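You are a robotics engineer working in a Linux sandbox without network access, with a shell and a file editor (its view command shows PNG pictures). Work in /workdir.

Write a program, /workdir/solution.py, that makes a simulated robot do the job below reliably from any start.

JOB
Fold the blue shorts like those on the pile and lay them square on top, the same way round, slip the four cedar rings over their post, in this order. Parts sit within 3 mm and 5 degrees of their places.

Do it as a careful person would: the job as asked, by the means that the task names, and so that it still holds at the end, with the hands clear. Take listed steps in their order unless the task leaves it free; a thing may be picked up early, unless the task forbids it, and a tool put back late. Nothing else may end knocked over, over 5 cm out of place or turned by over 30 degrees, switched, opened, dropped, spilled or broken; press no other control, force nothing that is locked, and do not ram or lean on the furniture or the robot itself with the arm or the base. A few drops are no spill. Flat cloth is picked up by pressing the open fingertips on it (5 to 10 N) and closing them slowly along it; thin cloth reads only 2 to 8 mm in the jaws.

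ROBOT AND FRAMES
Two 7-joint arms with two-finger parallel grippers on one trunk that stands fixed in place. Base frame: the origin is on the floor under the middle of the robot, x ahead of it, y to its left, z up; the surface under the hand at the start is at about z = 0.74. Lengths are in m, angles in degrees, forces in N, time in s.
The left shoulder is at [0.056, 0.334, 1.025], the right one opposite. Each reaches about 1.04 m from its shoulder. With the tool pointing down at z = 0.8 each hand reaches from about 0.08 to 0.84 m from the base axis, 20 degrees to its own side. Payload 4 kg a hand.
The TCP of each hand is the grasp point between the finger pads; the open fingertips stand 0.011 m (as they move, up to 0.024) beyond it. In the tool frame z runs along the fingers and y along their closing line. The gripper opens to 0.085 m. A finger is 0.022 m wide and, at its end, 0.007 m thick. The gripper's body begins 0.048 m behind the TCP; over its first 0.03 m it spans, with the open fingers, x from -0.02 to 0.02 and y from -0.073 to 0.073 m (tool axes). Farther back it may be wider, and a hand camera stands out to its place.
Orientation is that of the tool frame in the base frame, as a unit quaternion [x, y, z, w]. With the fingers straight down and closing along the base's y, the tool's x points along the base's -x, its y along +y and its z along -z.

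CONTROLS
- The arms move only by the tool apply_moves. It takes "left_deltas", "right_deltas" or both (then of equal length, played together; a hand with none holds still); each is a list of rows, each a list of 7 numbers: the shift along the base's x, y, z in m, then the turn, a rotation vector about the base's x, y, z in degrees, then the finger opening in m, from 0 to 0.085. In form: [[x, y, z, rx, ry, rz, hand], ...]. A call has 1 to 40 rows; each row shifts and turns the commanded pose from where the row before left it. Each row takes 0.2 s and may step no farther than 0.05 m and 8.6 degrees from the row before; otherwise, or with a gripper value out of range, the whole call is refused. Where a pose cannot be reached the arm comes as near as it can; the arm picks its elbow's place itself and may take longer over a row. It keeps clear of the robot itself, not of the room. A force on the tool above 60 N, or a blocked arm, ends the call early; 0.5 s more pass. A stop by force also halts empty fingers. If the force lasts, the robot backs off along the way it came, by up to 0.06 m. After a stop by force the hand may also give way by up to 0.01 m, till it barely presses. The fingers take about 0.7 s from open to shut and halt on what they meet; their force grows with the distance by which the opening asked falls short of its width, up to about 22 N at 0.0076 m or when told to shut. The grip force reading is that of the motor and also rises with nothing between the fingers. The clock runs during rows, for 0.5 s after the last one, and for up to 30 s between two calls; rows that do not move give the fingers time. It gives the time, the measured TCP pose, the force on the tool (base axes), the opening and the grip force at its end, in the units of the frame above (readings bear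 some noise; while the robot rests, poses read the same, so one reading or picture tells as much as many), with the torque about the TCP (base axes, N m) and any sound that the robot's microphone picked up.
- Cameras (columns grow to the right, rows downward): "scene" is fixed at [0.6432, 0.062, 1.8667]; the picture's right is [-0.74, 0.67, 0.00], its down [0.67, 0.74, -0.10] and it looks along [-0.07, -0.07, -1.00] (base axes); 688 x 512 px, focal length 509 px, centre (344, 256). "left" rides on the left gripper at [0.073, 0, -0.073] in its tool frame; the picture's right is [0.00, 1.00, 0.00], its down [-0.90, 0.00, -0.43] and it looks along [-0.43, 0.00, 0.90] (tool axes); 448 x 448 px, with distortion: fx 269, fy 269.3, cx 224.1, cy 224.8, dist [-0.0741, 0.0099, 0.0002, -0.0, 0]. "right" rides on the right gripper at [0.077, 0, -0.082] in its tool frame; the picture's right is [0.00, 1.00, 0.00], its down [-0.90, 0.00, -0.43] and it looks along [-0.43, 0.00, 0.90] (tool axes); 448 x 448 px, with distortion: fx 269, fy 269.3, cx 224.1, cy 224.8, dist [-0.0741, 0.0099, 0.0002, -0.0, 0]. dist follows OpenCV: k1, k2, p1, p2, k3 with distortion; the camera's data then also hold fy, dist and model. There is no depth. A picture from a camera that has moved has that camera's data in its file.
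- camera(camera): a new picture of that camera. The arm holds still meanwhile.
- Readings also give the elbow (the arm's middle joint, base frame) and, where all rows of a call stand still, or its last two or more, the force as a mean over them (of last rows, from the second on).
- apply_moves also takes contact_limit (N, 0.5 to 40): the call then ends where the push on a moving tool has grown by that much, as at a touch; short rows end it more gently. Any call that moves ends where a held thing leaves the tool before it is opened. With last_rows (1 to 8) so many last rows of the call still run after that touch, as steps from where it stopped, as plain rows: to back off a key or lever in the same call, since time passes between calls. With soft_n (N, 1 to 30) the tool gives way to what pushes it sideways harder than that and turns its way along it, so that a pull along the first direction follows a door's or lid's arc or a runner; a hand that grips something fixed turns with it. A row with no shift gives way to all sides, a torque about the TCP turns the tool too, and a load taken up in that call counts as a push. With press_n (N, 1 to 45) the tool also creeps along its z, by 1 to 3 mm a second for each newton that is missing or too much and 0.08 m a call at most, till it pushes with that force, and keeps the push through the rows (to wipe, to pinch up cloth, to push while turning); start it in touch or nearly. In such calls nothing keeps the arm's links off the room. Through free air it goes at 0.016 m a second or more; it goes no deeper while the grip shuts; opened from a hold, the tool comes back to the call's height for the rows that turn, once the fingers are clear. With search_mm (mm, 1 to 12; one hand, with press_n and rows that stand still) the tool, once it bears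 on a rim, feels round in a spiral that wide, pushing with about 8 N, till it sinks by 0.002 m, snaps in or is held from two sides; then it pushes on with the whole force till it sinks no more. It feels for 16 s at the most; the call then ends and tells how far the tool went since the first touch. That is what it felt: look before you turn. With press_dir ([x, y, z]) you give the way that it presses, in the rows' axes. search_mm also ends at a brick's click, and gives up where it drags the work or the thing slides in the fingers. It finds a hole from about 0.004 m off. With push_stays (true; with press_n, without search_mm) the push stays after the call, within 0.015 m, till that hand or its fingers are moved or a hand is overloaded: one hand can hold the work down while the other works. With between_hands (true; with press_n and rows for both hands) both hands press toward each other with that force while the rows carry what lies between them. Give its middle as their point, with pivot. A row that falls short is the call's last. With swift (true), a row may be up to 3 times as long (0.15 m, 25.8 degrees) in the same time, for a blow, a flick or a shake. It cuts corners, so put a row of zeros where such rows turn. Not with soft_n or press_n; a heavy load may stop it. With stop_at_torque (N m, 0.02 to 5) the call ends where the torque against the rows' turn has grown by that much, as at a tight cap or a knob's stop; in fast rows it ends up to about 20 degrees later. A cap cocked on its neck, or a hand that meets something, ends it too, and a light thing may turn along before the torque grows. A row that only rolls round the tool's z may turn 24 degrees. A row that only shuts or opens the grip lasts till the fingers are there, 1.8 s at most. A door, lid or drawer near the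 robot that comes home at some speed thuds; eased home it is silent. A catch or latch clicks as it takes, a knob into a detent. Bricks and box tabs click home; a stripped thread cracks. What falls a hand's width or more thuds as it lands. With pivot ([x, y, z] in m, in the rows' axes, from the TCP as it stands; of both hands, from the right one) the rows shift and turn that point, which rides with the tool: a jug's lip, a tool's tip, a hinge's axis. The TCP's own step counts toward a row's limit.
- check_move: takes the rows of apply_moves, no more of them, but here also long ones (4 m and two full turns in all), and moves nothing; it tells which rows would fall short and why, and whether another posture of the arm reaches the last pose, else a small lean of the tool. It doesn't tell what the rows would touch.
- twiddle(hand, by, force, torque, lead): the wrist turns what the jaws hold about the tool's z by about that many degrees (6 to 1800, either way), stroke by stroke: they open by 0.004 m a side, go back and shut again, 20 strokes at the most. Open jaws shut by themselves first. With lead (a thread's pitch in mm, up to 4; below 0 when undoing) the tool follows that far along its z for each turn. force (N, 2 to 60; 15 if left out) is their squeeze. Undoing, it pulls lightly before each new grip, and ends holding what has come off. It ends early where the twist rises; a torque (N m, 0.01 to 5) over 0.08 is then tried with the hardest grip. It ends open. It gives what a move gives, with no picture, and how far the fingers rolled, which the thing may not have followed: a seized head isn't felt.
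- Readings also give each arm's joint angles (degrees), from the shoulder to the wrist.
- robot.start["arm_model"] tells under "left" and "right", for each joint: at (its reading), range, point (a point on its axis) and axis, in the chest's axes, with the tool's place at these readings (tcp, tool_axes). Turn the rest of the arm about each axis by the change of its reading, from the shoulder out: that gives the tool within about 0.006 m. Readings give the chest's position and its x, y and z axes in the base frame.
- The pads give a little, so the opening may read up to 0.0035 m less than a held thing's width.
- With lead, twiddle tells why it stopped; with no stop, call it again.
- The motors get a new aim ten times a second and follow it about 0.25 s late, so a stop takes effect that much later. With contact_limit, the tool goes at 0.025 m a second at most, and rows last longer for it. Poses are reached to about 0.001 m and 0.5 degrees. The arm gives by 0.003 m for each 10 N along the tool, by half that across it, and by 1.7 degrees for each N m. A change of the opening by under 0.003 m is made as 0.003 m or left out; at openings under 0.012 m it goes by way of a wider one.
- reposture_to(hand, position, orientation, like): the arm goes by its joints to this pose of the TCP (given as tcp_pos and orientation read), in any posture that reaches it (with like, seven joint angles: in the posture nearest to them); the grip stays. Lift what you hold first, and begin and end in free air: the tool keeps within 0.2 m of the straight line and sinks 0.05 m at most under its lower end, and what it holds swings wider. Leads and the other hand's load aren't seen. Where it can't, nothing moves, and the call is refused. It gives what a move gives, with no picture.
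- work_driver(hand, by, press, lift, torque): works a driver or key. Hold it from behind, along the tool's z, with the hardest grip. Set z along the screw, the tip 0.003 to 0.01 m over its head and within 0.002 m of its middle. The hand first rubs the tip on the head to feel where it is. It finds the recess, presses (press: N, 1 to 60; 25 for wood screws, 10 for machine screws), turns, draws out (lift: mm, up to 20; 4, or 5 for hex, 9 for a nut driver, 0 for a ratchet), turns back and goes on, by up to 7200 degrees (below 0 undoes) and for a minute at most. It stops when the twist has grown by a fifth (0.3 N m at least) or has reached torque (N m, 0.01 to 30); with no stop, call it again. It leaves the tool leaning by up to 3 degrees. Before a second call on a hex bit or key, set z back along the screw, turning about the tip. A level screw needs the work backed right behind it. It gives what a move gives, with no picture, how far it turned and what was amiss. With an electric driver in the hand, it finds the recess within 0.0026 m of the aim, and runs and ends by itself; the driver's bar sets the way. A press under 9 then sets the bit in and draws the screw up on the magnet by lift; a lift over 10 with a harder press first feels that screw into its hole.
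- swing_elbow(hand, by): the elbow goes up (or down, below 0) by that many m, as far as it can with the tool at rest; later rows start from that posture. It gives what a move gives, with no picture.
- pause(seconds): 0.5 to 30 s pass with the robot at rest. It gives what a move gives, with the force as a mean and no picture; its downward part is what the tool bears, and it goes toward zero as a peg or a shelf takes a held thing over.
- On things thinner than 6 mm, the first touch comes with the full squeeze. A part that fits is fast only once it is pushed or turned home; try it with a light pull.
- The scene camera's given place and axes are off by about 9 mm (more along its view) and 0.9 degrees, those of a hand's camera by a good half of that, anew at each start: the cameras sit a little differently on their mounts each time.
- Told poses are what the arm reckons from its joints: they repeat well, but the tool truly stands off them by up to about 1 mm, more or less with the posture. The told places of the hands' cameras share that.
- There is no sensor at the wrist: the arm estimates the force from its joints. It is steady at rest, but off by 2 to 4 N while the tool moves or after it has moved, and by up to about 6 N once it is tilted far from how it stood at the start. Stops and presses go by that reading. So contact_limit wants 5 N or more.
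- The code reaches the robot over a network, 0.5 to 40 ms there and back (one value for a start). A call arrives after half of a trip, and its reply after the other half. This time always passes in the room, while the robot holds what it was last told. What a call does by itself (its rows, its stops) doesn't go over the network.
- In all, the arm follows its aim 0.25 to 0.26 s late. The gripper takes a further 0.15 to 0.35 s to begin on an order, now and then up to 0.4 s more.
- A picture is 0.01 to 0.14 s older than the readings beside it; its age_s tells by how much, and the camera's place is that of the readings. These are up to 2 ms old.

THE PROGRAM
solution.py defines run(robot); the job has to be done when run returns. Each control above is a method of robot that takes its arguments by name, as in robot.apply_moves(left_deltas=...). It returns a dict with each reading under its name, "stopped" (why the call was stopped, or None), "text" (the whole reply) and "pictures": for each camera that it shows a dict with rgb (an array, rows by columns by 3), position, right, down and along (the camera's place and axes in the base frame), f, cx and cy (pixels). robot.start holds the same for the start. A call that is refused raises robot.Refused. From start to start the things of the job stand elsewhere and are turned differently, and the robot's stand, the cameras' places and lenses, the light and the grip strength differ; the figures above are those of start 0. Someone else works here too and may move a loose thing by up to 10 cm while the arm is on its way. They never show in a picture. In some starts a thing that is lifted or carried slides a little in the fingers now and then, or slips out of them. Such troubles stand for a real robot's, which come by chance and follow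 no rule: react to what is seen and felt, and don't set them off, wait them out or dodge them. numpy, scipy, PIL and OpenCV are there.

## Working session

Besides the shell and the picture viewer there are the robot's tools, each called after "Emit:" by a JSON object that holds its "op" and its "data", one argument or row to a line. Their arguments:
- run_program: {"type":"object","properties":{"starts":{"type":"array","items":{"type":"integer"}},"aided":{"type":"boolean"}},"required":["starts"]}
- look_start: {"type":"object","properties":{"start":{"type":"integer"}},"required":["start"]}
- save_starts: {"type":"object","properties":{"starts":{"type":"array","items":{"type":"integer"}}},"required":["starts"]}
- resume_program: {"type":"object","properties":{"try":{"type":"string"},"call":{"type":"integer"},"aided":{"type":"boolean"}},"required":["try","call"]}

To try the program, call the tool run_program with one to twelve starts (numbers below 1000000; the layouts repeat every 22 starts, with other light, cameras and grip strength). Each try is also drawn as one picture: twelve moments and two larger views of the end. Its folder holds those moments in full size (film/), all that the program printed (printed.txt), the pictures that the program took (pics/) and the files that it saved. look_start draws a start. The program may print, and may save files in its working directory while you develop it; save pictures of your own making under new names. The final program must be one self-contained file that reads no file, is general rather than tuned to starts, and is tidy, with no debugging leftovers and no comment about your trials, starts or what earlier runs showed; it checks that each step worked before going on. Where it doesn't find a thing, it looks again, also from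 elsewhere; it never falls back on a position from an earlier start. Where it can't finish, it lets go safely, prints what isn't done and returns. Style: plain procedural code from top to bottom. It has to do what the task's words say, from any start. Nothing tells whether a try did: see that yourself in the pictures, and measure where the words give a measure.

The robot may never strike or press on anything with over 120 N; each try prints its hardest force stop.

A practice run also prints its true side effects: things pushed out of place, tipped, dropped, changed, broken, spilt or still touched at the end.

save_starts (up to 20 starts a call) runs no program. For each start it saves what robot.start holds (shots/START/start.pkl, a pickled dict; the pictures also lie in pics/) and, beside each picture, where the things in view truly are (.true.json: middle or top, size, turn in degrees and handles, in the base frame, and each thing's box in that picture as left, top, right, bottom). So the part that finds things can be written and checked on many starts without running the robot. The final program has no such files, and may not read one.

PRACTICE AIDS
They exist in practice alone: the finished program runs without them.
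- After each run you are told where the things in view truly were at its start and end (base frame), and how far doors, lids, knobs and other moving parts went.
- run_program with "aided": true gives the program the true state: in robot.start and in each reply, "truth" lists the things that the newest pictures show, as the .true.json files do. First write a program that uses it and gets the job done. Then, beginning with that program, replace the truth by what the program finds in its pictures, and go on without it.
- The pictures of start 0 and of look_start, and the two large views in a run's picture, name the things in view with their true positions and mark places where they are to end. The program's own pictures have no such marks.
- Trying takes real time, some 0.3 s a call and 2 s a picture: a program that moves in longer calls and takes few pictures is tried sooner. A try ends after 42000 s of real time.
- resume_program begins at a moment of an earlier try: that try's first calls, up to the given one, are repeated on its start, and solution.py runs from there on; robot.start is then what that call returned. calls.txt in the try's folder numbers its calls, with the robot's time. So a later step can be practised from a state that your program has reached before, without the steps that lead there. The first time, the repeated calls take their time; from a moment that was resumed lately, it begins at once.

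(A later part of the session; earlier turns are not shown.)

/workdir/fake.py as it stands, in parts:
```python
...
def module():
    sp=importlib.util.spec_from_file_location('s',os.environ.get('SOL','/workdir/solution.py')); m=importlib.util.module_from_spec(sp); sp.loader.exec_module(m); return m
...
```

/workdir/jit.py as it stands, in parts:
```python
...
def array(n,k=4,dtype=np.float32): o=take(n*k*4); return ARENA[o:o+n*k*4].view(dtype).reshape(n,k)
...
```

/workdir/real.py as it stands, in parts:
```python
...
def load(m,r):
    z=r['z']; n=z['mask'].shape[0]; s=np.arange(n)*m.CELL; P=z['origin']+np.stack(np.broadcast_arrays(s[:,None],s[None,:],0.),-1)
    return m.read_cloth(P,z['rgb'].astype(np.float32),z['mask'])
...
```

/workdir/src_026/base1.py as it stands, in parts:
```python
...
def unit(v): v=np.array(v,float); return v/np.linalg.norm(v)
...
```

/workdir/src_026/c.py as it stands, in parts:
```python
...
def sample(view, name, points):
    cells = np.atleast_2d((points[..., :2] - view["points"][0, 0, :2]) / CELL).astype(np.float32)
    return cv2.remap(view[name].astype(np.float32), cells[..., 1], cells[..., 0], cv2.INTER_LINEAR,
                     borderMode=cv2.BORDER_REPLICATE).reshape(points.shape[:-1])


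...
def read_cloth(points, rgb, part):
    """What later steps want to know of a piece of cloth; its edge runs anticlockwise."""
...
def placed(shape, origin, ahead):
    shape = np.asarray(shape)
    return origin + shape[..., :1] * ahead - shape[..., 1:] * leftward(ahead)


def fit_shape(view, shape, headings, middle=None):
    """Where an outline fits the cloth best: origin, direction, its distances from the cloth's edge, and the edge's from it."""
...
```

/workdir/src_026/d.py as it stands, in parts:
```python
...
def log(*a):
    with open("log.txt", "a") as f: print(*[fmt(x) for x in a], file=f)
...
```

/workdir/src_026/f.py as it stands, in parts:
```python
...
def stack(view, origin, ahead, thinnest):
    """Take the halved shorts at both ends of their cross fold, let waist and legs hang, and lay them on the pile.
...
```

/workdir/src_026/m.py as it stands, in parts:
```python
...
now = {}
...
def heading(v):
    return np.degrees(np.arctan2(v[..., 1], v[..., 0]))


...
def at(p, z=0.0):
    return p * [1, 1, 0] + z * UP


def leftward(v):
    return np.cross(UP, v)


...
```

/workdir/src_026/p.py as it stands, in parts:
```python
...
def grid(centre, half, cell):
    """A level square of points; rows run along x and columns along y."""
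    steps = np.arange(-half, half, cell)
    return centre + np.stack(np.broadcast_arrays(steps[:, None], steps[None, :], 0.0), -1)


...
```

View /workdir/v/a.png

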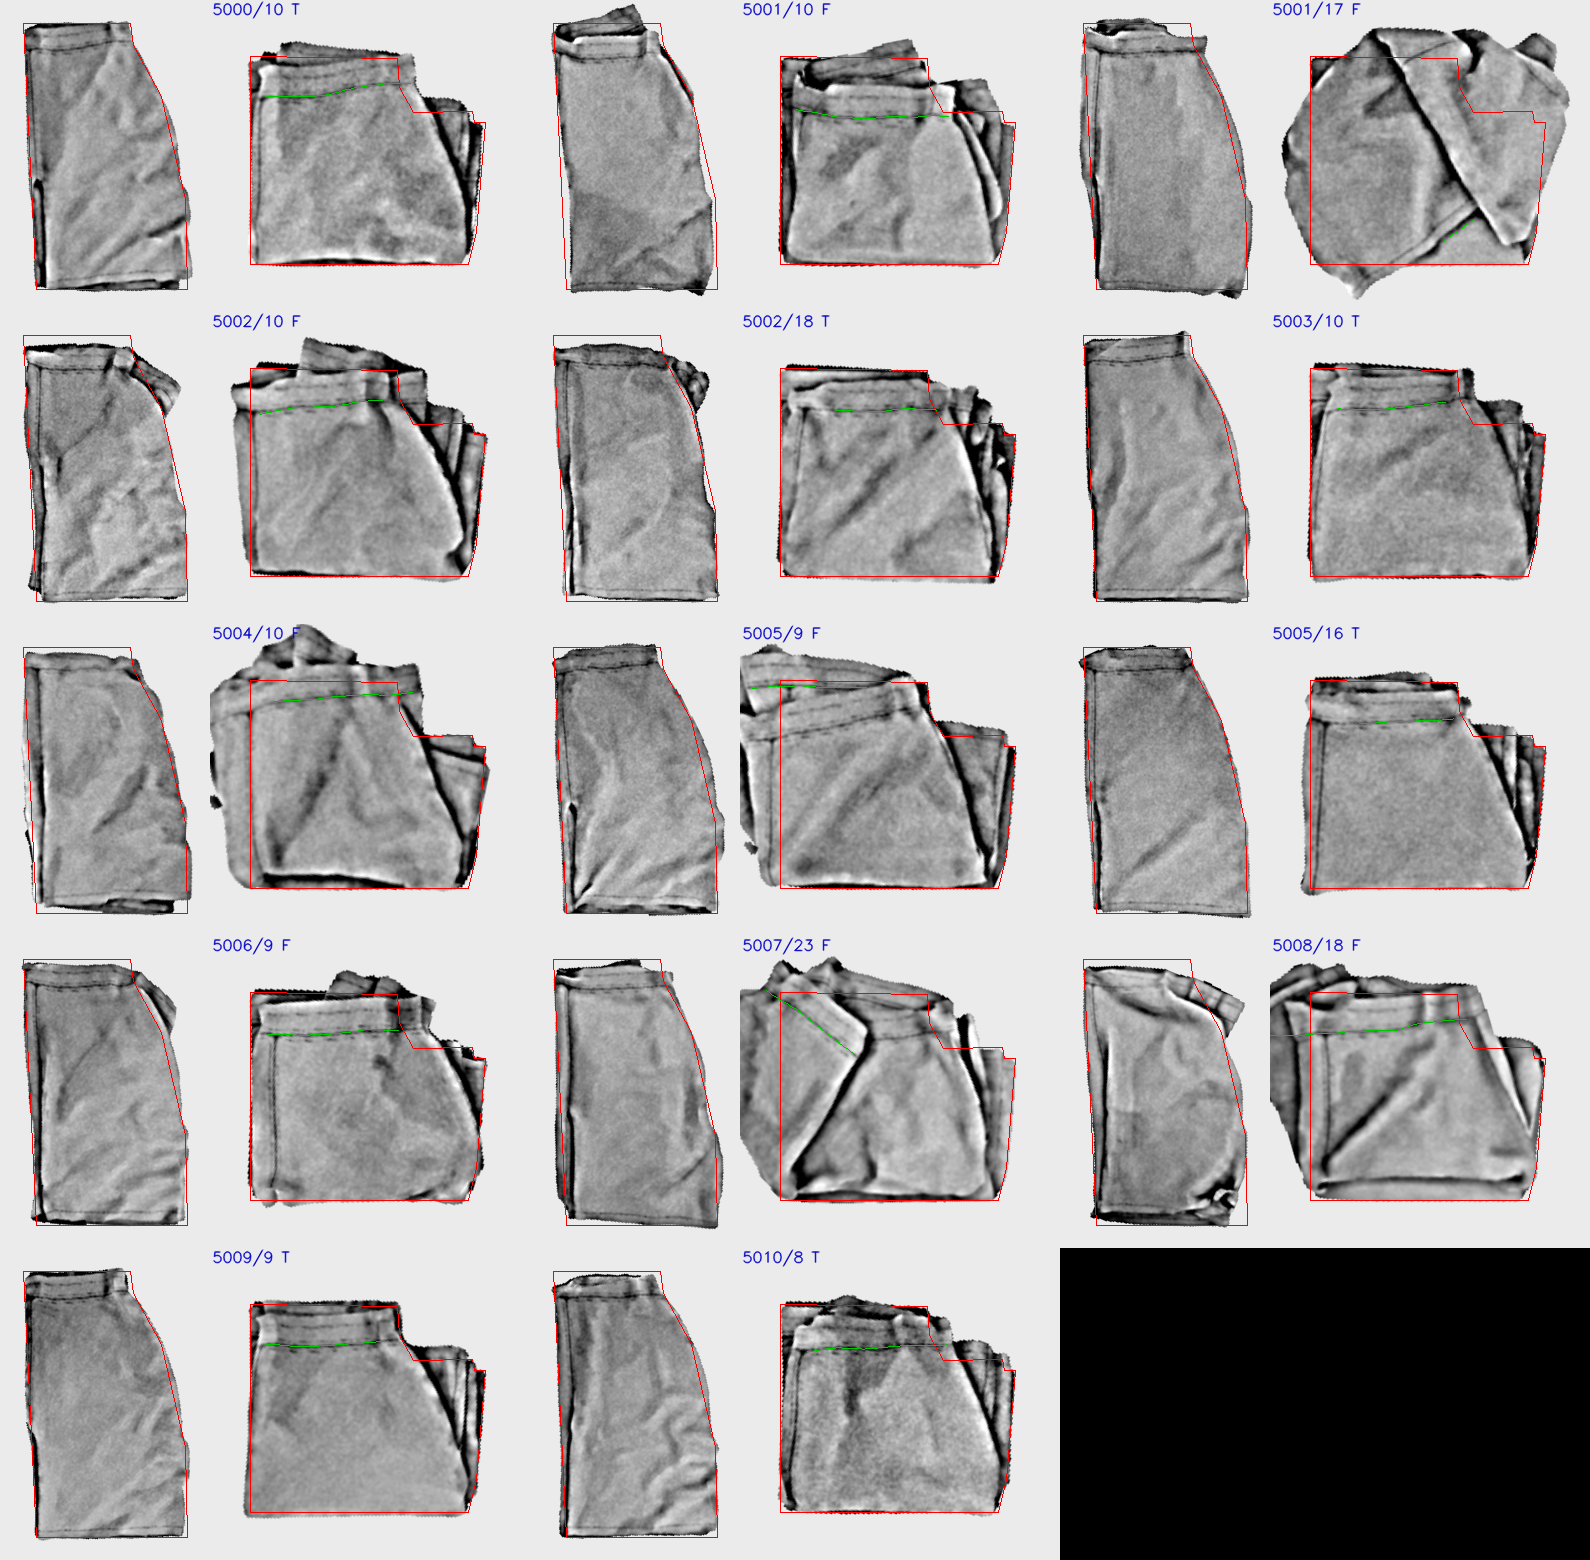

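```bash
cd /workdir; cat > gs.py <<'E'
import sys,glob,re
for d in sorted(sum((glob.glob(f'runs/{a}*') for a in sys.argv[2:]),[])):
    L=open(d+'/log.txt').read().split('\n')
    for i,l in enumerate(L):
        if l.startswith('> '+sys.argv[1]):
            k=[x for x in L[:i] if x.startswith('VIEW')][-1].split()[1]; out=[]
            for x in L[i+1:]:
                if x.startswith('< '+sys.argv[1]): break
                g=re.findall(r'([lr]):\[(.*?)\] lean(\d+) F\[(.*?)\] g([\d.]+)',x)
                if len(g)==2:
                    g.sort(); out.append(('!' if 'MOVE!' in x else '')+' '.join(f"{h}{float(p.split(',')[2])*1000-740:.0f}/{le}°/F{float(F.split(',')[2]):.0f}/g{float(ga)*1000:.1f}" for h,p,le,F,ga in g))
            print(d.split('start')[-1],int(k)+1,' | '.join(out[:-1]))
E
python gs.py stack 026 025
```

```text
100 14 l24/8°/F1/g54.8 r21/10°/F2/g69.9 | l31/14°/F10/g4.1 r27/15°/F4/g8.4 | l66/54°/F6/g4.1 r67/47°/F8/g4.3
101 18 l24/8°/F3/g55.7 r22/52°/F4/g70.1 | l28/13°/F6/g7.0 r31/54°/F9/g4.5 | l54/74°/F0/g2.9 r63/47°/F-0/g3.5
105 9 l26/16°/F4/g55.2 r21/7°/F1/g70.0 | l27/19°/F6/g2.5 r25/13°/F3/g2.8 | l66/53°/F3/g2.0 r62/47°/F3/g2.8
105 17 l24/8°/F5/g55.7 r22/14°/F3/g70.0 | l32/14°/F11/g7.3 r29/18°/F6/g5.6 | l64/53°/F9/g5.9 r65/47°/F5/g4.5
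108 15 l23/8°/F2/g55.3 r22/9°/F3/g70.5 | l29/13°/F5/g7.3 r28/14°/F5/g7.5 | l80/78°/F1/g3.2 r62/47°/F9/g3.5
109 8 l26/16°/F2/g55.1 r21/7°/F2/g69.8 | l28/19°/F3/g6.1 r29/13°/F9/g6.1 | l62/47°/F5/g2.9 r63/47°/F8/g4.7
89 10 l28/39°/F5/g55.8 r20/7°/F2/g70.4 | l28/40°/F2/g6.1 r26/14°/F3/g4.1 | !l201/38°/F-2/g0.0 r206/13°/F-2/g4.1 | l66/49°/F-1/g0.0 r66/47°/F4/g4.1
90 16 l24/8°/F5/g54.8 r22/56°/F3/g70.0 | l28/13°/F8/g6.3 r25/57°/F3/g7.9 | l56/75°/F12/g3.3 r72/49°/F-1/g5.6
91 12 l22/8°/F1/g55.1 r20/6°/F3/g70.3 | l27/13°/F3/g5.3 r30/13°/F11/g7.6 | l83/80°/F-3/g2.3 r62/47°/F12/g6.9
93 8 l26/16°/F5/g55.3 r20/7°/F3/g70.5 | l29/19°/F4/g2.5 r28/13°/F7/g6.7 | l63/47°/F4/g2.5 r64/48°/F4/g4.0
95 12 l24/8°/F1/g55.5 r24/48°/F6/g70.0 | l26/13°/F2/g3.2 r26/49°/F6/g6.0 | l52/76°/F0/g2.7 r67/47°/F-0/g4.0
95 20 l30/8°/F-2/g55.2 r38/62°/F2/g70.4 | !l26/9°/F-1/g45.2 r30/62°/F2/g56.4
95 22 !l30/8°/F-2/g55.2 r49/62°/F2/g70.4
95 24 l31/8°/F-1/g55.2 r39/62°/F2/g70.4 | !l26/10°/F-0/g45.2 r31/62°/F2/g56.4
98 12 l23/8°/F-2/g55.2 r21/7°/F3/g70.4 | l28/13°/F2/g6.4 r30/13°/F8/g7.2 | l82/82°/F-4/g4.5 r62/47°/F11/g5.1
5000 10 l26/21°/F5/g55.6 r20/6°/F2/g70.0 | l27/24°/F6/g3.6 r26/14°/F8/g5.6 | l62/49°/F2/g3.2 r62/47°/F5/g4.4
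5001 10 l23/7°/F5/g55.6 r23/46°/F4/g70.5 | l26/13°/F12/g3.6 r28/48°/F7/g8.1 | l55/81°/F8/g3.6 r65/47°/F6/g6.4
5001 17 l23/7°/F7/g55.3 r23/42°/F3/g70.5 | l26/13°/F9/g7.5 r26/44°/F5/g3.6 | !l214/12°/F2/g0.0 r214/40°/F-2/g3.6 | l51/79°/F0/g0.0 r72/47°/F3/g3.2
5002 10 l25/14°/F5/g55.5 r20/6°/F5/g70.7 | l27/18°/F7/g7.6 r27/14°/F8/g4.9 | l64/52°/F6/g4.2 r60/47°/F5/g4.2
5002 18 l24/7°/F4/g55.5 r21/8°/F2/g70.7 | l26/13°/F9/g5.7 r28/15°/F8/g6.8 | l63/52°/F3/g3.4 r63/47°/F7/g6.8
5003 10 l26/39°/F4/g55.1 r20/6°/F4/g70.9 | l28/40°/F7/g5.9 r27/14°/F8/g4.0 | l62/48°/F7/g5.0 r61/47°/F8/g3.6
5004 10 l21/7°/F4/g55.2 r20/5°/F6/g70.8 | l28/14°/F7/g4.8 r28/13°/F9/g4.0 | l81/79°/F-0/g2.4 r58/47°/F9/g3.6
5005 9 l26/14°/F5/g56.0 r20/6°/F5/g70.9 | l27/18°/F7/g3.2 r28/14°/F10/g10.8 | l60/48°/F1/g2.9 r58/46°/F6/g8.7
5005 16 l25/12°/F5/g55.7 r20/5°/F4/g70.9 | l27/17°/F6/g7.2 r26/14°/F7/g8.0 | l64/49°/F6/g3.6 r61/47°/F6/g4.7
5006 9 l26/14°/F5/g55.7 r20/6°/F4/g70.4 | l30/18°/F10/g3.5 r26/14°/F6/g6.8 | l66/47°/F10/g3.3 r66/47°/F11/g4.0
5007 21 l23/7°/F5/g55.6 r24/45°/F5/g70.4 | l26/13°/F6/g2.4 r30/46°/F8/g3.2
5007 23 l23/7°/F3/g55.6 r24/48°/F4/g70.0 | l26/13°/F5/g7.2 r27/50°/F7/g9.6 | l58/70°/F3/g2.4 r73/53°/F-1/g9.2
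5008 18 l24/7°/F6/g55.5 r25/40°/F3/g70.7 | l25/13°/F6/g7.2 r29/42°/F11/g10.3 | l51/80°/F1/g2.3 r68/48°/F6/g4.2
5009 9 l26/16°/F2/g55.5 r20/6°/F5/g70.7 | l28/19°/F4/g7.8 r28/14°/F9/g7.0 | l66/51°/F5/g3.7 r62/47°/F9/g5.2
5010 8 l26/18°/F4/g55.1 r20/5°/F7/g70.9 | l30/21°/F7/g3.3 r28/14°/F10/g5.0 | l64/48°/F7/g3.3 r65/48°/F12/g5.0
```

```bash
cd /workdir; python gs.py halve 026 025; grep -h "> halve" runs/026_*/log.txt | cut -c1-60 | tr '\n' ';'
```

```text
100 7 l13/0°/F3/g85.3 r17/13°/F2/g78.3 | l26/0°/F5/g2.7 r28/17°/F5/g2.7 | l166/0°/F-1/g2.4 r166/18°/F-0/g2.7 | !l170/0°/F-1/g2.4 r167/20°/F-2/g2.7 | l32/35°/F3/g2.4 r39/50°/F-2/g2.7
100 12 l16/3°/F1/g75.3 r13/0°/F2/g85.3 | l28/12°/F4/g3.2 r26/1°/F4/g4.3 | l165/11°/F-1/g2.7 r166/0°/F-1/g4.3 | !l168/12°/F-0/g2.7 r169/0°/F-0/g4.3 | l33/1°/F2/g2.7 r30/0°/F2/g4.3
101 10 l14/8°/F3/g85.1 r18/54°/F4/g82.6 | l28/8°/F5/g6.7 r25/55°/F2/g6.7 | !l165/12°/F-1/g3.2 r159/55°/F-0/g0.0 | l33/0°/F4/g3.5 r60/60°/F-0/g0.0
101 16 l15/10°/F3/g85.1 r20/54°/F3/g72.3 | l28/10°/F5/g3.5 r24/55°/F3/g9.6 | l162/13°/F-4/g3.5 r159/54°/F-0/g9.6 | !l166/17°/F-2/g3.5 r161/55°/F0/g9.6 | l35/0°/F4/g3.5 r59/59°/F-2/g8.0
105 7 l13/0°/F5/g85.1 r21/30°/F2/g73.9 | l27/0°/F8/g3.6 r27/32°/F3/g5.3 | l166/0°/F-0/g3.1 r164/33°/F-0/g2.5 | !l168/0°/F-2/g3.1 r165/34°/F-0/g2.5 | l36/0°/F10/g3.6 r34/47°/F0/g2.5
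105 15 l19/3°/F4/g70.0 r14/0°/F3/g85.1 | l30/12°/F12/g3.6 r27/0°/F8/g3.9 | l163/12°/F-0/g3.6 r164/2°/F-1/g3.9 | !l169/12°/F0/g3.6 r169/3°/F-1/g3.9 | l33/1°/F4/g3.1 r33/1°/F2/g3.9
108 13 l21/46°/F3/g72.7 r14/0°/F0/g85.3 | l28/47°/F5/g2.5 r28/0°/F6/g3.5 | l157/47°/F-0/g2.5 r164/0°/F-2/g3.5 | l163/47°/F0/g2.5 r170/0°/F-2/g3.5 | l34/7°/F2/g2.5 r33/1°/F3/g4.0
109 6 l14/0°/F6/g85.7 r19/22°/F1/g78.1 | l27/0°/F8/g6.8 r32/25°/F6/g2.5 | l165/0°/F1/g4.7 r162/26°/F0/g2.2 | l170/0°/F-0/g4.7 r168/28°/F-1/g2.5 | l36/0°/F6/g4.0 r37/50°/F2/g2.2
89 8 l14/0°/F4/g85.7 r19/42°/F2/g78.5 | l27/1°/F7/g5.1 r28/43°/F4/g4.1 | l164/0°/F-1/g5.1 r161/43°/F-1/g4.1 | !l167/0°/F-2/g5.1 r162/43°/F-1/g4.1 | l33/0°/F-1/g5.1 r36/49°/F0/g4.1
90 14 l15/10°/F2/g85.1 r20/54°/F1/g70.3 | l28/10°/F8/g5.0 r30/55°/F6/g2.0 | l164/12°/F-2/g4.3 r153/55°/F-2/g2.0 | l170/18°/F1/g4.3 r162/55°/F-2/g2.0 | l32/0°/F6/g4.0 r59/60°/F-1/g2.0
91 10 l20/52°/F-1/g70.3 r13/0°/F3/g85.1 | l25/53°/F2/g8.9 r27/0°/F7/g5.6 | l156/52°/F-5/g8.3 r165/0°/F-1/g5.0 | !l161/53°/F-2/g3.6 r170/1°/F-1/g5.0 | l34/7°/F2/g3.3 r32/1°/F4/g5.3
93 6 l13/0°/F5/g85.3 r19/18°/F3/g76.5 | l27/0°/F7/g3.5 r31/22°/F5/g2.7 | l166/0°/F-3/g3.5 r163/24°/F-1/g2.5 | !l169/0°/F0/g3.5 r168/26°/F-0/g2.5 | l34/0°/F5/g4.0 r36/48°/F1/g2.5
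95 10 l14/6°/F-0/g85.3 r19/54°/F5/g78.4 | l28/6°/F6/g3.6 r28/55°/F8/g2.4 | l164/10°/F-5/g3.6 r152/54°/F1/g2.0 | l167/16°/F-2/g3.6 r164/55°/F2/g2.0 | l37/0°/F6/g4.0 r60/60°/F0/g2.0
95 18 l15/10°/F3/g85.3 r20/54°/F6/g74.4 | l28/10°/F4/g5.2 r29/55°/F10/g6.4 | l164/12°/F-2/g3.6 r152/54°/F2/g6.0 | !l165/17°/F-1/g3.6 r158/55°/F2/g6.4 | l34/1°/F4/g3.6 r59/59°/F1/g4.8
98 10 l22/38°/F1/g70.4 r14/0°/F3/g85.1 | l27/39°/F1/g3.5 r26/0°/F6/g4.8 | l163/41°/F-3/g3.5 r165/0°/F-1/g4.8 | !l165/41°/F-3/g3.5 r169/0°/F0/g4.8 | l32/21°/F-1/g3.5 r32/0°/F4/g4.5
5000 8 l13/0°/F6/g85.2 r16/25°/F3/g85.2 | l27/0°/F5/g6.0 r30/27°/F5/g2.8 | l165/0°/F-1/g4.0 r161/28°/F-3/g2.4 | l172/0°/F-1/g4.0 r166/30°/F-1/g2.4 | l34/0°/F7/g4.4 r36/48°/F4/g2.4
5001 8 l14/6°/F4/g85.2 r19/54°/F2/g76.8 | l27/6°/F8/g2.3 r27/55°/F7/g3.6 | l163/10°/F-1/g2.3 r151/55°/F-0/g3.6 | !l168/14°/F-0/g2.3 r159/55°/F-1/g3.6 | l30/1°/F4/g2.3 r59/60°/F0/g3.2
5001 15 l14/4°/F4/g85.2 r20/54°/F3/g70.5 | l27/4°/F8/g6.0 r25/55°/F6/g4.8 | l164/6°/F1/g4.8 r157/55°/F-2/g4.8 | !l168/11°/F2/g5.2 r160/55°/F-1/g4.8 | l31/0°/F4/g4.8 r58/59°/F1/g4.4
5002 8 l13/0°/F4/g85.1 r21/20°/F4/g70.3 | l27/0°/F6/g4.2 r28/23°/F5/g3.4 | l165/0°/F-2/g4.2 r163/26°/F-2/g3.0 | !l168/0°/F-1/g4.2 r165/27°/F0/g2.7 | l35/0°/F6/g4.2 r35/48°/F0/g2.7
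5002 16 l18/3°/F5/g70.7 r14/0°/F2/g85.1 | l25/11°/F12/g10.3 r27/0°/F5/g4.9 | l165/11°/F0/g9.9 r164/0°/F-3/g4.2 | !l169/12°/F-0/g10.3 r168/0°/F-1/g4.2 | l30/0°/F3/g5.3 r32/0°/F2/g4.6
5003 8 l14/0°/F6/g85.1 r20/42°/F3/g78.9 | l28/0°/F9/g6.9 r29/44°/F7/g4.0 | l164/0°/F0/g4.3 r155/43°/F-1/g2.3 | !l169/0°/F0/g4.3 r164/45°/F-1/g2.3 | l35/0°/F6/g5.0 r34/50°/F3/g2.3
5004 8 l21/50°/F6/g70.4 r14/0°/F5/g85.2 | l26/51°/F6/g9.2 r27/0°/F6/g4.4 | l154/51°/F0/g8.8 r164/0°/F-1/g4.4 | !l159/51°/F1/g9.2 r168/1°/F-1/g4.4 | l34/19°/F3/g8.0 r31/1°/F3/g4.4
5005 7 l14/0°/F2/g85.1 r19/23°/F5/g78.8 | l28/0°/F7/g8.0 r32/25°/F8/g3.2 | l164/0°/F-2/g3.6 r159/28°/F1/g2.9 | !l168/1°/F-2/g3.6 r164/29°/F-1/g2.9 | l35/35°/F3/g3.6 r37/49°/F1/g2.9
5005 14 l14/0°/F3/g85.1 r20/22°/F3/g74.9 | l27/0°/F6/g10.1 r28/25°/F7/g4.7 | l165/0°/F1/g4.0 r161/27°/F1/g4.7 | !l168/0°/F-2/g4.0 r165/29°/F-1/g4.7 | l34/35°/F5/g4.0 r38/49°/F0/g4.7
5006 7 l14/0°/F5/g85.1 r18/17°/F4/g80.3 | l27/0°/F7/g3.3 r28/19°/F5/g5.5 | l165/1°/F-1/g2.9 r163/22°/F0/g1.5 | !l170/0°/F0/g2.9 r167/24°/F0/g1.5 | l35/0°/F7/g3.3 r35/50°/F1/g1.5
5007 19 l14/8°/F4/g85.2 r21/54°/F2/g70.4 | l30/8°/F9/g6.8 r27/55°/F7/g3.6 | l162/12°/F-1/g4.0 r151/55°/F-2/g3.6 | !l166/16°/F-2/g4.0 r158/55°/F-2/g3.6 | l34/0°/F5/g4.0 r59/59°/F-3/g3.6
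5008 16 l14/6°/F4/g85.1 r21/54°/F4/g77.5 | l27/6°/F4/g4.6 r26/55°/F8/g9.9 | l164/9°/F-4/g3.4 r150/54°/F-2/g9.5 | !l166/13°/F-3/g3.4 r160/55°/F-1/g3.0 | l34/1°/F4/g3.4 r58/60°/F-0/g3.0
5009 7 l14/0°/F2/g85.1 r19/24°/F3/g76.2 | l27/1°/F4/g5.2 r32/27°/F8/g3.0 | l165/0°/F-3/g4.8 r159/28°/F-2/g2.2 | l170/1°/F-1/g4.8 r167/30°/F-2/g2.2 | l32/1°/F-1/g4.8 r35/50°/F-1/g2.2
5010 6 l13/0°/F2/g85.1 r20/21°/F2/g74.2 | l26/0°/F5/g4.0 r30/23°/F9/g4.0 | l166/0°/F-2/g4.0 r159/26°/F-2/g4.0 | !l168/1°/F-0/g3.6 r165/27°/F-1/g4.0 | l36/0°/F5/g4.0 r36/46°/F1/g3.6
5011 7 l13/0°/F2/g85.1 r19/16°/F6/g75.2 | l28/0°/F9/g5.6 r27/20°/F6/g4.8 | l164/0°/F-1/g4.8 r162/22°/F1/g3.5 | !l168/1°/F-2/g4.8 r168/23°/F1/g4.0 | l32/0°/F0/g4.8 r35/47°/F3/g4.0
> halve real=2396 left <ways> [[0.592, 0.311, 0.745], [0.685;> halve real=2305 left <ways> [[0.796, 0.529, 0.745], [0.781;> halve real=6096 left <ways> [[0.783, 0.517, 0.745], [0.766;> halve real=2261 left <ways> [[0.575, 0.302, 0.745], [0.651;> halve real=6054 right <ways> [[0.749, -0.081, 0.745], [0.6;> halve real=2421 left <ways> [[0.607, 0.404, 0.745], [0.713;> halve real=2488 right <ways> [[0.688, -0.528, 0.745], [0.6;> halve real=2332 left <ways> [[0.573, 0.296, 0.745], [0.666;> halve real=5863 left <ways> [[0.55, 0.286, 0.745], [0.651,;> halve real=2344 left <ways> [[0.608, 0.276, 0.745], [0.705;> halve real=5429 left <ways> [[0.765, 0.613, 0.745], [0.79,;> halve real=4739 left <ways> [[0.798, 0.546, 0.745], [0.768;> halve real=2321 left <ways> [[0.577, 0.304, 0.745], [0.66,;> halve real=2389 left <ways> [[0.567, 0.286, 0.745], [0.655;> halve real=2305 left <ways> [[0.598, 0.24, 0.745], [0.703,;
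```

```bash
cd /workdir; export OMP_NUM_THREADS=1; cat > hs.py <<'E'
# every halving of runs: flat view before (with the grips), strip after
import sys,re,glob,pickle,cv2,numpy as np
from fake import module
from multiprocessing import Pool
def job(d):
    m=module(); L=open(d+'/log.txt').read().split('\n'); out=[]; m.now.update(pickle.load(open(d+'/world.pkl','rb')))
    def view(k):
        z=np.load(f'{d}/v{k:02d}.npz'); P=m.grid(z['origin']+[.6,.6,0],.6,m.CELL); return m.read_cloth(P,z['rgb'].astype(np.float32),z['mask']>0)
    def draw(v,o,a,rx,ry,S=1000):
        X=np.arange(rx[1],rx[0],-1/S); Y=np.arange(*ry,1/S); P=m.placed(np.stack(np.broadcast_arrays(X[:,None],Y[None,:]),-1),o,a)
        s=v['shade']; hp=s-cv2.GaussianBlur(s,(0,0),4); g=np.clip(150+hp*300+(s-np.median(s[v['mask']>0]))*130,0,255); g[v['mask']==0]=235; v['g']=g
        loc=lambda p:(np.atleast_2d(p)-o)@np.c_[a,-m.leftward(a)]
        return cv2.cvtColor(m.sample(v,'g',P).astype(np.uint8),cv2.COLOR_GRAY2BGR),lambda p:np.round(np.c_[(loc(p)[:,1]-ry[0])*S,(rx[1]-loc(p)[:,0])*S]).astype(np.int32)
    for i,l in enumerate(L):
        if l.startswith('> halve'):
            k=int([x for x in L[:i] if x.startswith('VIEW')][-1].split()[1]); lead=l.split()[3][0]
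            j=next(j for j in range(i,len(L)) if L[j].startswith('< grip'))
            if 'False' in L[j]: continue
            G={h:(np.array(eval('['+p+']')),float(g)*1000) for h,p,g in re.findall(r'([lr]):\[(.*?)\] lean\d+ F\[.*?\] g([\d.]+)',L[j-1])}
            w='l' if lead=='r' else 'r'; a=m.unit(m.at(G[w][0]-G[lead][0])); e=next(j for j in range(i,len(L)) if L[j].startswith('< halve'))
            try: v=view(k); v2=view(k+1)
            except Exception: continue
            im,px=draw(v,G[w][0],a,(-.47,.09),(-.31,.31),520)
            for h in G: cv2.drawMarker(im,tuple(px(G[h][0])[0].tolist()),(0,140,255),cv2.MARKER_TILTED_CROSS,8,1)
            cv2.putText(im,f"{d.split('start')[-1]}/{k} g{G[w][1]:.1f} {G[lead][1]:.1f}",(2,14),0,.5,(200,0,0),1,cv2.LINE_AA)
            a2=np.array(eval(L[e][8:])) if 'None' not in L[e] else a; o2,a2,*_=m.fit_shape(v2,m.HALVED,[m.heading(a2)])
            im2,px=draw(v2,o2,a2,(-.26,.30),(-.04,.34),520); cv2.polylines(im2,[px(m.placed(m.HALVED,o2,a2))],True,(0,0,255),1)
            out.append(np.hstack([cv2.resize(im,(322,291)),cv2.resize(im2,(198,291))]))
    return out
if __name__=='__main__':
    D=sorted(sum((glob.glob(f'runs/{a}*') for a in sys.argv[1:]),[]))
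    with Pool(2) as p: ims=sum(p.map(job,D,1),[])
    ims+=[ims[0]*0]*(-len(ims)%3); cv2.imwrite('v/a.png',np.vstack([np.hstack(ims[k:k+3]) for k in range(0,len(ims),3)]))
E
python hs.py 026
```

```text
(no output)
```

View /workdir/v/a.png

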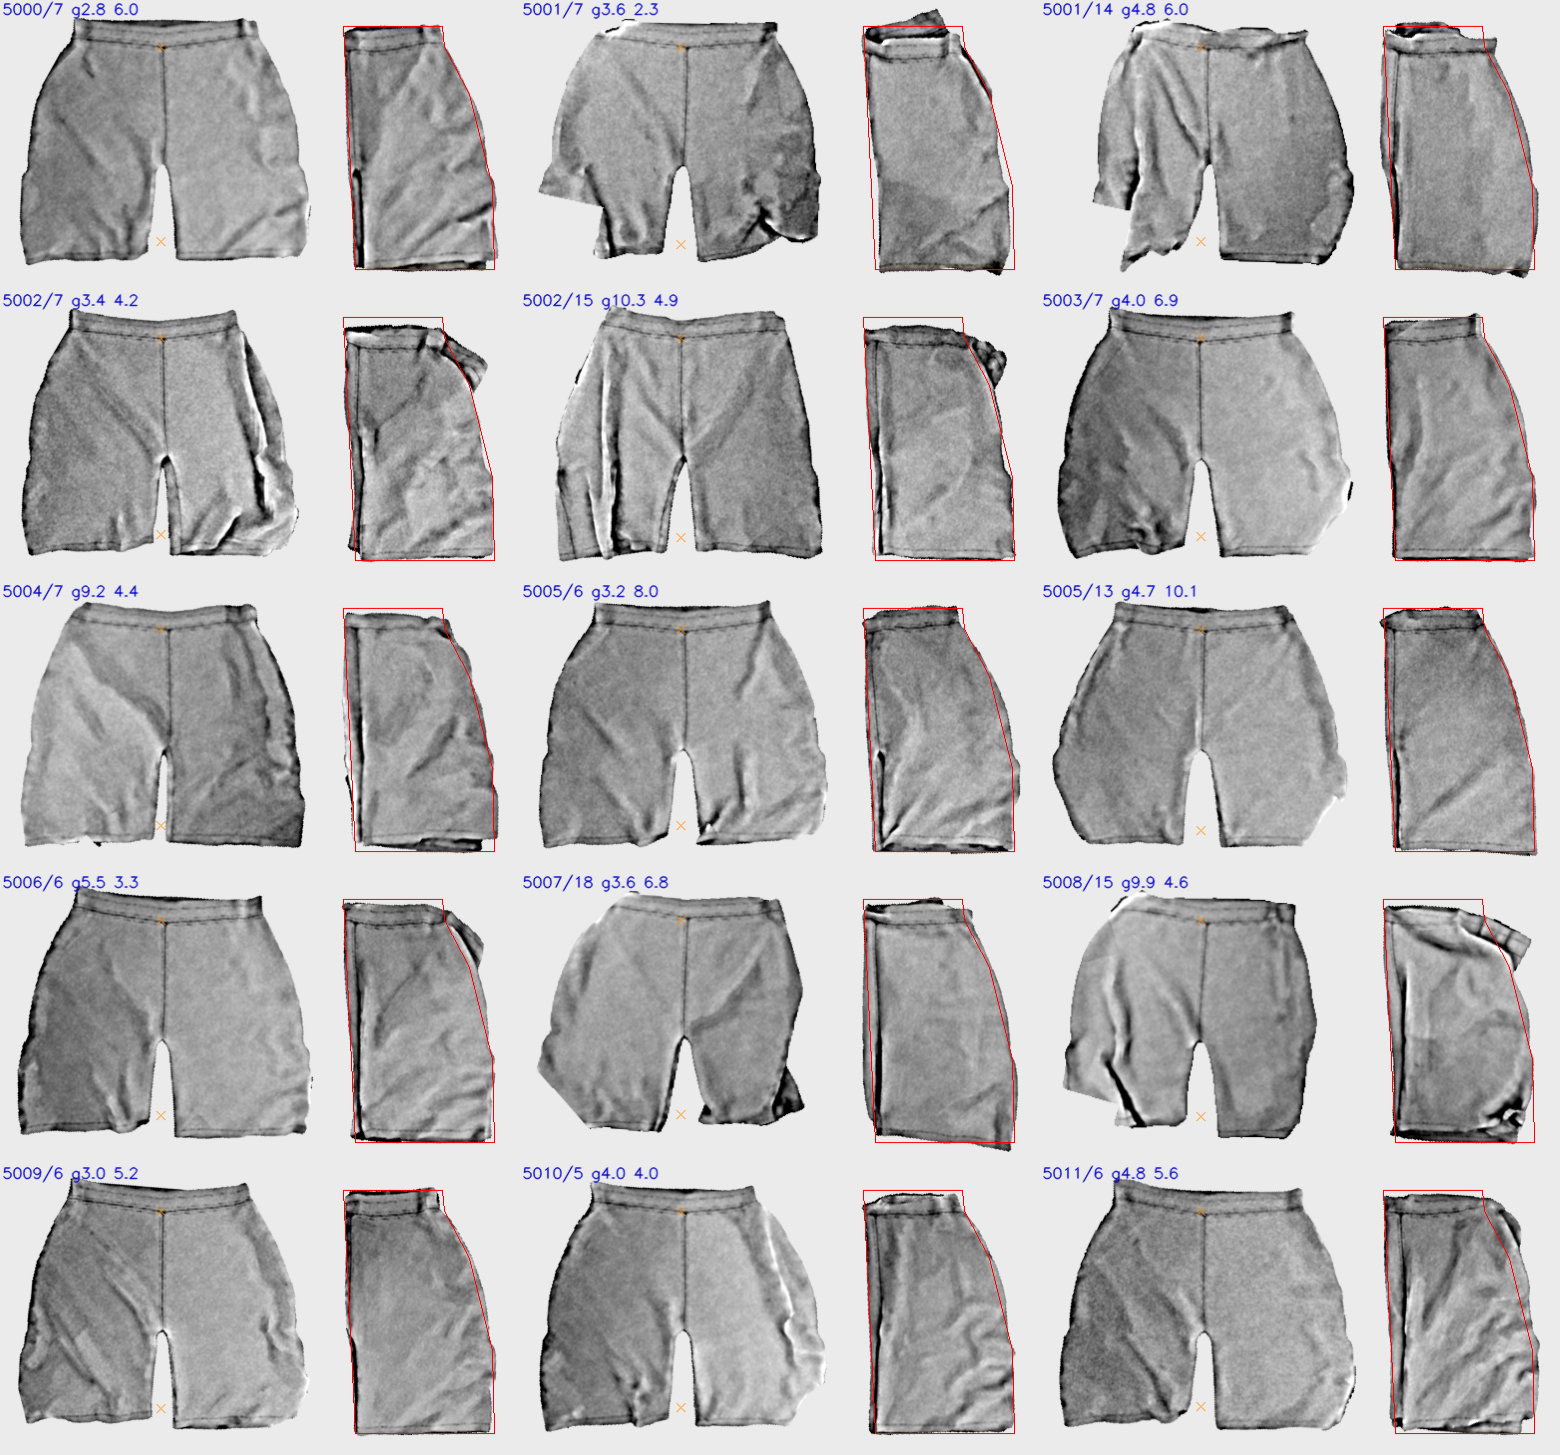

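```bash
cd /workdir; export OMP_NUM_THREADS=1; cat > hc.py <<'E'
import sys,glob,re,numpy as np
from fake import module
m=module()
for d in sorted(sum((glob.glob(f'runs/{a}*') for a in sys.argv[1:]),[])):
    L=open(d+'/log.txt').read().split('\n')
    for i,l in enumerate(L):
        if l.startswith('< halve ['):
            try: j=next(j for j in range(i,len(L)) if L[j].startswith('VIEW')); f=next(x for x in L[j:] if x.startswith('< fit_shape'))
            except StopIteration: continue
            T=eval(L[j][L[j].index('{'):]); F=eval(f[12:]); o,a=np.array(F[0]),np.array(F[1])
            if not T['own_corners']: continue
            C=np.array(T['own_corners']+[T['neck']]); loc=np.round(1000*np.c_[(C-o)@a,-(C-o)@m.leftward(a),C[:,2]-.74]).astype(int)
            H=loc[:2][np.argsort(loc[:2,2])]; W=loc[2:4][np.argsort(loc[2:4,2])]
            print(d[5:],L[j].split()[1],'hem low',H[0],'top',H[1],'| waist low',W[0],'top',W[1],'neck',loc[4])
E
python hc.py 025 024 023
```

```text
023_start15 7 hem low [-219  276    1] top [-183  302   12] | waist low [241 160   7] top [267 145  19] neck [221  18  22]
023_start17 10 hem low [-201  293    5] top [129 360  13] | waist low [238 160   2] top [280 147   8] neck [217  21   9]
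023_start20 8 hem low [-227  205    1] top [-186  276    8] | waist low [208 215   6] top [219 166  14] neck [182 204   9]
023_start3 11 hem low [-218  264    1] top [-207  281   17] | waist low [244 151   6] top [252 203  14] neck [245  26  19]
023_start6 9 hem low [-213  247    1] top [-234  276    8] | waist low [239 204   4] top [254 146   9] neck [238  39  20]
023_start8 12 hem low [-223  259    2] top [-199  281   29] | waist low [239 143   1] top [234 144  13] neck [232   6   2]
023_start9 8 hem low [-220  206    2] top [-211  275    4] | waist low [203 170   1] top [188 203   6] neck [233  32   4]
024_start22 8 hem low [-175   89    6] top [-203  280    7] | waist low [257 165   9] top [229 144  27] neck [226  24  20]
024_start25 16 hem low [-220  239    1] top [-206  284   14] | waist low [249 178   1] top [239 139   1] neck [228  22   0]
024_start43 6 hem low [-213  276    3] top [-108  314   20] | waist low [222  99   6] top [296  98  17] neck [198 -49  16]
024_start5 10 hem low [-231  240    3] top [-198  284   16] | waist low [255 179   3] top [237 160   3] neck [222  22   8]
024_start86 12 hem low [-226  251    1] top [-221  279   14] | waist low [242 160   4] top [252 206   7] neck [243  31  19]
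025_start100 7 hem low [-195  278   10] top [-242  214   12] | waist low [260 200   1] top [233 155   2] neck [244  30  24]
025_start100 12 hem low [-223  279    1] top [-198  288   10] | waist low [246 147  15] top [246 160  16] neck [237  11  27]
025_start101 16 hem low [-207  275    1] top [-231  271   21] | waist low [229 200   1] top [249 145   7] neck [218  29  11]
025_start105 7 hem low [-223  260    1] top [-199  278   21] | waist low [233 158   2] top [230 212   8] neck [160 243   9]
025_start105 15 hem low [-224  264   13] top [-218  290   17] | waist low [244 165   1] top [241 186  25] neck [241  23  28]
025_start108 13 hem low [-209  280    1] top [-226  256   13] | waist low [250 144   1] top [236 188  13] neck [244  24  18]
025_start109 6 hem low [-221  270    1] top [-200  278   28] | waist low [246 167   2] top [228 164  27] neck [237  17  24]
025_start89 8 hem low [-228  223    1] top [-218  290   13] | waist low [248 207   1] top [242 157   3] neck [236  37  16]
025_start90 14 hem low [-214  246    1] top [-225  296    6] | waist low [237 172   3] top [240 187  16] neck [248  17  13]
025_start91 10 hem low [-182  276   11] top [-213  238   15] | waist low [220 207  11] top [216 162  11] neck [147 214   2]
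025_start93 6 hem low [-222  270    1] top [-205  288   14] | waist low [242 158   2] top [237 178  19] neck [241  27  21]
025_start95 10 hem low [-203  257    1] top [-222  274   12] | waist low [232 161   1] top [244 195   7] neck [244  15  19]
025_start95 18 hem low [-215  230    1] top [-219  280   16] | waist low [238 163   1] top [242 184   5] neck [237  15  22]
025_start98 10 hem low [-224  258    1] top [-205  280   14] | waist low [224 207   8] top [206 137  16] neck [210 198  16]
```

```bash
cd /workdir; wc -l sim.py lab.py cloth.py; cat lab.py; sed -n 1,200p sim.py | cut -c1-260
```

```text
  101 sim.py
   30 lab.py
  129 cloth.py
  260 total
from sim import *
from multiprocessing import Pool
KINDS=[dict(bend=.012,mu=.5,squash=1),dict(bend=.016,mu=.35,squash=.5),dict(bend=.026,mu=.6,squash=.5),dict(bend=.03,mu=.35,squash=1)]
_M={}
def lab(kind,st=6):
    m,w=setup(st,**KINDS[kind]); w.quiet=True; w.c.box(0,(0,0,.64),(1,0,0),(3,3,.1)); return m,w
def put(w,x,o,a):
    """place a stored state (canonical frame: x ahead) """
    l=np.cross(UP,a); w.c.x[:]=o*[1,1,0]+x[:,:1]*a+x[:,1:2]*l+x[:,2:]*UP; w.c.v[:]=0
def get(w,o,a):
    x=w.c.x.astype(float)-o*[1,1,0]; return np.c_[x@a,x@np.cross(UP,a),x[:,2]]
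def cached(name,f):
    p=f'/workdir/cache/{name}.pkl'; os.makedirs('/workdir/cache',exist_ok=True)
    if not os.path.exists(p): pickle.dump(f(),open(p,'wb'))
    return pickle.load(open(p,'rb'))
def view(m,w,half=.45):
    c=w.c.x.mean(0).astype(float); P=m.grid(m.at(c,.745),half,m.CELL); mask=np.zeros(P.shape[:2],np.uint8); q=np.round((w.c.x[:,:2]-P[0,0,:2])/m.CELL*8).astype(np.int32)[:,::-1]
    for t in w.c.T: cv2.fillConvexPoly(mask,q[t],1,8,3)
    return m.read_cloth(P,np.zeros(P.shape,np.float32),mask)
def judge(m,w,o=None,a=None):
    v=view(m,w,.35)
    if o is None: o,a,_=m.fit_shape(v,m.FOLDED,[m.heading(w.mark(0,0)-w.mark(.24,0))])
    T=m.placed(m.evenly(m.PILE,.004),o,a); short=m.sample(v,'distance',T).max(); x=get(w,o,a); poly=np.float32(m.PILE*[1e3,-1e3])
    out=max(-cv2.pointPolygonTest(poly,(float(p[0]),float(p[1])),True) for p in x[:,:2]*1e3)/1e3
    e=np.array([-x[:,0].min(),x[:,0].max()-.26,x[:,1].max(),-x[:,1].min()-.294]); return dict(short=short,out=out,edges=e,top=x[:,2].max(),rough=np.percentile(x[:,2],90))
def txt(j): return f"s{j['short']*100:.1f} o{j['out']*100:.1f} z{j['top']*100-74:.1f} "+','.join(f'{e*100:.0f}' for e in j['edges'])
def pmap(f,jobs):
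    with Pool(2) as p: return p.map(f,jobs,1)
def setpile(w,o,a):
    l=np.cross(UP,a); w.pile=(o*[1,1,0],a); w.m.now['pile']=(o,a); w.c.box(1,w.pile[0]+a*.13-l*.093+.74*UP,a,(.13,.093,.031),.004); w.c.box(2,w.pile[0]+a*.095-l*.145+.74*UP,a,(.095,.145,.03),.004)
# stand-in world with my own cloth model, driven by the real program
import sys,os,time,pickle,numpy as np,cv2
from scipy.spatial.transform import Rotation as Rot
import cloth as C
from world import World,PILES,TAB
from fake import Fake,module
UP=np.array([0,0,1.])
class Sim(World):
    def __init__(s,st,m,**kw):
        super().__init__(st,m); s.cloth=('none',0,0); s.c=C.Cloth(**kw); s.att={h:{} for h in m.HANDS}; s.awake=0; s.film=[]; s.filming=0; s.simt=0; s.toponly=False; s.quiet=False
        s.c.box(0,s.O+s.A*.36+.64*UP,s.A,(.36,.8,.1)); o,a=s.pile; l=m.leftward(a)
        s.c.box(1,o+a*.13-l*.093+.74*UP,a,(.13,.093,.031),.004); s.c.box(2,o+a*.095-l*.145+.74*UP,a,(.095,.145,.03),.004)
        s.cur={h:s.state(h) for h in m.HANDS}; s.hist={h:[] for h in m.HANDS}
    def flag(s,kind,v):
        kind=kind+':'+''.join([f.function for f in __import__('inspect').stack(0) if f.function in ('open_out','spread','halve','stack','look','fetch','take_up','slide','lies_neatly','push','drag','thread','shift','survey','let_go','lay','grip')][:2])
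        if not s.quiet: s.warn[kind]=round(max(s.warn.get(kind,0),float(v)),3)
    def state(s,h):
        """fingertip frames as 14 numbers"""
        p,R=s.pose(h); g=s.op[h]; M=R.as_matrix(); t=p+M[:,2]*s.m.tip_length(g); return np.r_[t,M.T.ravel(),g]
    def tips(s,q):
        M=q[3:12].reshape(3,3); return [q[:3]+k*(max(q[12],s.wad)/2+.001)*M[1] for k in (1,-1)],M
    wad=.008; inner=True; rim=np.float32([(0,.179),(.04,.181),(.13,.229),(.265,.264),(.467,.293),(.467,.055),(.285,0),(.467,-.055),(.467,-.293),(.265,-.264),(.13,-.229),(.04,-.181),(0,-.179)])*1e3
    def advance(s,goal,T):
        c=s.c; n=int(round(T/.008)); first=dict(s.cur)
        for h in goal: s.hist[h]=s.hist[h][-30:] or [first[h]]*30
        for j in range(n):
            att=[]
            for h in goal:
                H=s.hist[h]; H.append(first[h]+(goal[h]-first[h])*(j+1)/n); a,b=np.mean(H[-26:-1],0),np.mean(H[-25:],0); A=s.att[h]
                if b[12]>a[12]+1e-6 and b[12]>.012 and A and a[12]>s.least[h]+.004: A.clear()
                ta,Ma=s.tips(a); tb,Mb=s.tips(b)
                for f in (0,1):
                    low=tb[f]-Mb[0]*.01*np.clip(4*Mb[0,2],-1,1)
                    if f not in A and (b[12]>.008 or s.wipe and f==0) and (b[12]<a[12]-1e-6 or abs(b[12]-a[12])<1e-7 and np.linalg.norm((b-a)[:2])>2e-4 and low[2]<s.floor(low)+.003) and low[2]<s.floor(low)+.012:
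                        pts=[]
                        for u in ((-.009,0,.009) if abs(Mb[0,2])<.3 else np.array([.01,.003])*-np.sign(Mb[0,2])):
                            hit=c.under(tb[f]+u*Mb[0]); hit=hit[-1:] if s.toponly else hit
                            pts+=[[k,w,Mb@(c.at(k,w)-tb[f]),np.array([u,0,-.001-.0022*i])] for i,(k,w,z) in enumerate(hit)]
                        if pts: A[f]=pts; s.least=getattr(s,'least',{}); s.least[h]=b[12]
                    if f==1 and len(A)==2 and A[0] and A[1] and not getattr(s,'seen',{}).get(h) is A[1]:
                        s.seen={**getattr(s,'seen',{}),h:A[1]}; uv=[np.mean([w@c.uv[c.T[k]] for k,w,_,_ in A[g][-1:]],0) for g in (0,1)]
                        d=[cv2.pointPolygonTest(s.rim,(float(u[0]*1e3),float(u[1]*1e3)),True) for u in uv]
                        if not (min(uv[0][0],uv[1][0])>.3 and uv[0][1]*uv[1][1]<0): A[int(np.argmin(d)) if not s.inner else int(np.argmax([np.linalg.norm(t-c.x.mean(0)) for t in tb]))]=[]
                    if f in A and (b[12]>.05 and tb[f][2]>s.floor(low)+.02 or s.wipe and low[2]>s.floor(low)+.004): del A[f]
                    for pt in A.get(f,()):
                        o=pt[2]; pt[2]=o+np.clip(pt[3]-o,-.0008,.0008); att.append((pt[0],pt[1],ta[f]+o@Ma,tb[f]+pt[2]@Mb))
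                if A: s.least[h]=min(s.least[h],b[12])
            if att: s.awake=60
            if s.awake:
                c.step(att); s.simt+=.008
                if j==n-1: s.pull=max([np.linalg.norm(c.at(k,w)-b) for k,w,_,b in att] or [0])
                if not att: s.awake=s.awake-1 if np.percentile(abs(c.v),98)<.01 or s.awake<30 else s.awake-.15; s.awake=max(s.awake,0)
                if s.filming and int(s.simt/s.filming)>len(s.film): s.film.append(c.x.copy())
        s.cur=dict(goal)
    def floor(s,p):
        o,a=s.pile; return .74+.031*(s.m.depth_in(p,o,a,(0,.26),(-.29,0))>0)
    def check(s):
        World.check(s) if not s.quiet else 0
        g={h:s.state(h) for h in s.m.HANDS}
        if s.jump: s.cur=g; s.hist={h:[] for h in g}
        else: s.advance(g,.2+(5*max(abs(g[h][12]-s.cur[h][12]) for h in g) if max(np.linalg.norm(g[h][:3]-s.cur[h][:3]) for h in g)<.012 else 0))
    jump=False; pull=0; wipe=False
    def apply_moves(s,**k):
        if k.get('contact_limit') and k.get('left_deltas') and k.get('right_deltas'):
            for a,b in zip(k['left_deltas'],k['right_deltas']):
                World.apply_moves(s,left_deltas=[a],right_deltas=[b])
                if s.pull>.0012: break
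        else: World.apply_moves(s,**k)
        s.advance(s.cur,.5)
        for h in s.m.HANDS:
            if h in s.held and s.held[h][0] is None: s.r[h+'_finger_gap']=.006 if s.att[h] else 0.
        return s.r
    def reposture_to(s,**k):
        s.jump=True; r=World.reposture_to(s,**k); s.jump=False; s.advance(s.cur,1.5); return r
    def camera(s,camera):
        r=World.camera(s,camera); pic=r['pictures'][camera]; m=s.m
        if camera!='scene':
            eye,ax=m.mounted(dict(pic,camera=camera),s.mount[camera]); K=np.array([[pic['f'],0,pic['cx']],[0,pic['fy'],pic['cy']],[0,0,1]]); q=(s.c.x-eye)@ax.T
            if q[:,2].min()>.05 and (abs(q[:,:2]/q[:,2:]).max(1)).min()<.95:
                def proj(P):
                    q=(P-eye)@ax.T; xy=np.clip(q[:,:2]/q[:,2:],-1.5,1.5); r=(xy*xy).sum(1,keepdims=True); return xy*(1+pic['dist'][0]*r+pic['dist'][1]*r*r)*K[[0,1],[0,1]]+K[:2,2]-.5
                pic['rgb']=cv2.GaussianBlur(s.c.draw(pic['rgb'],proj,eye),(0,0),.5)
        return r
    def mark(s,u,v):
        d=np.linalg.norm(s.c.uv-[u,v],axis=1); return s.c.x[d<d.min()+1e-6].mean(0).astype(float)
    def shot(s,label='',size=200,half=.33,c=None,pile=False,x=None):
        x=s.c.x.astype(float) if x is None else x; c=(x.min(0)+x.max(0))/2 if c is None else c; im=s.c.top(c,half,size,x)
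        if pile: cv2.polylines(im,[np.round(size/2-size/2/half*(s.m.placed(s.m.PILE,*s.pile)[:,1::-1]-c[1::-1])).astype(np.int32)],True,(255,0,0),1)
        im=np.ascontiguousarray(im[...,::-1]); cv2.putText(im,label,(2,11),0,.38,(0,0,200),1,cv2.LINE_AA); return im
    def side(s,look,size=200,half=.33,x=None):
        x=s.c.x.astype(float) if x is None else x; c=(x.min(0)+x.max(0))/2; look=np.asarray(look,float); look/=np.linalg.norm(look); r=np.cross(look,UP); r/=np.linalg.norm(r); d=np.cross(look,r)
        im=np.zeros((size,size,3),np.uint8)+np.uint8(235); return np.ascontiguousarray(s.c.draw(im,lambda p:size/2+size/2/half*np.c_[(p-c)@r,(p-c)@d],c-50*look,x)[...,::-1])
def setup(st,**kw):
    """program module and world, as after the survey and with rings and post out of the way"""
    m=module(); w=Sim(st,m,**kw); m.log=lambda *a:0; m.begin(w); m.now.update(table=(m.at(w.O,.74),w.A),pile=(m.at(w.pile[0],.74),w.pile[1]),things=[],looked='left',mount=dict(w.mount)); w.rings=[]; w.post=np.array([9,9,0.]); w.c.flat((9,9),(1,0,0))
    for h in m.HANDS: m.rest(h)
    sl=m.slide
    def slide(*a): w.wipe=True; sl(*a); w.wipe=False; w.att[a[0]].clear()
    m.slide=slide
    return m,w
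def grid(ims,n): ims=ims+[ims[0]*0]*(-len(ims)%n); cv2.imwrite('/workdir/v/a.png',np.vstack([np.hstack(ims[k:k+n]) for k in range(0,len(ims),n)]))
```

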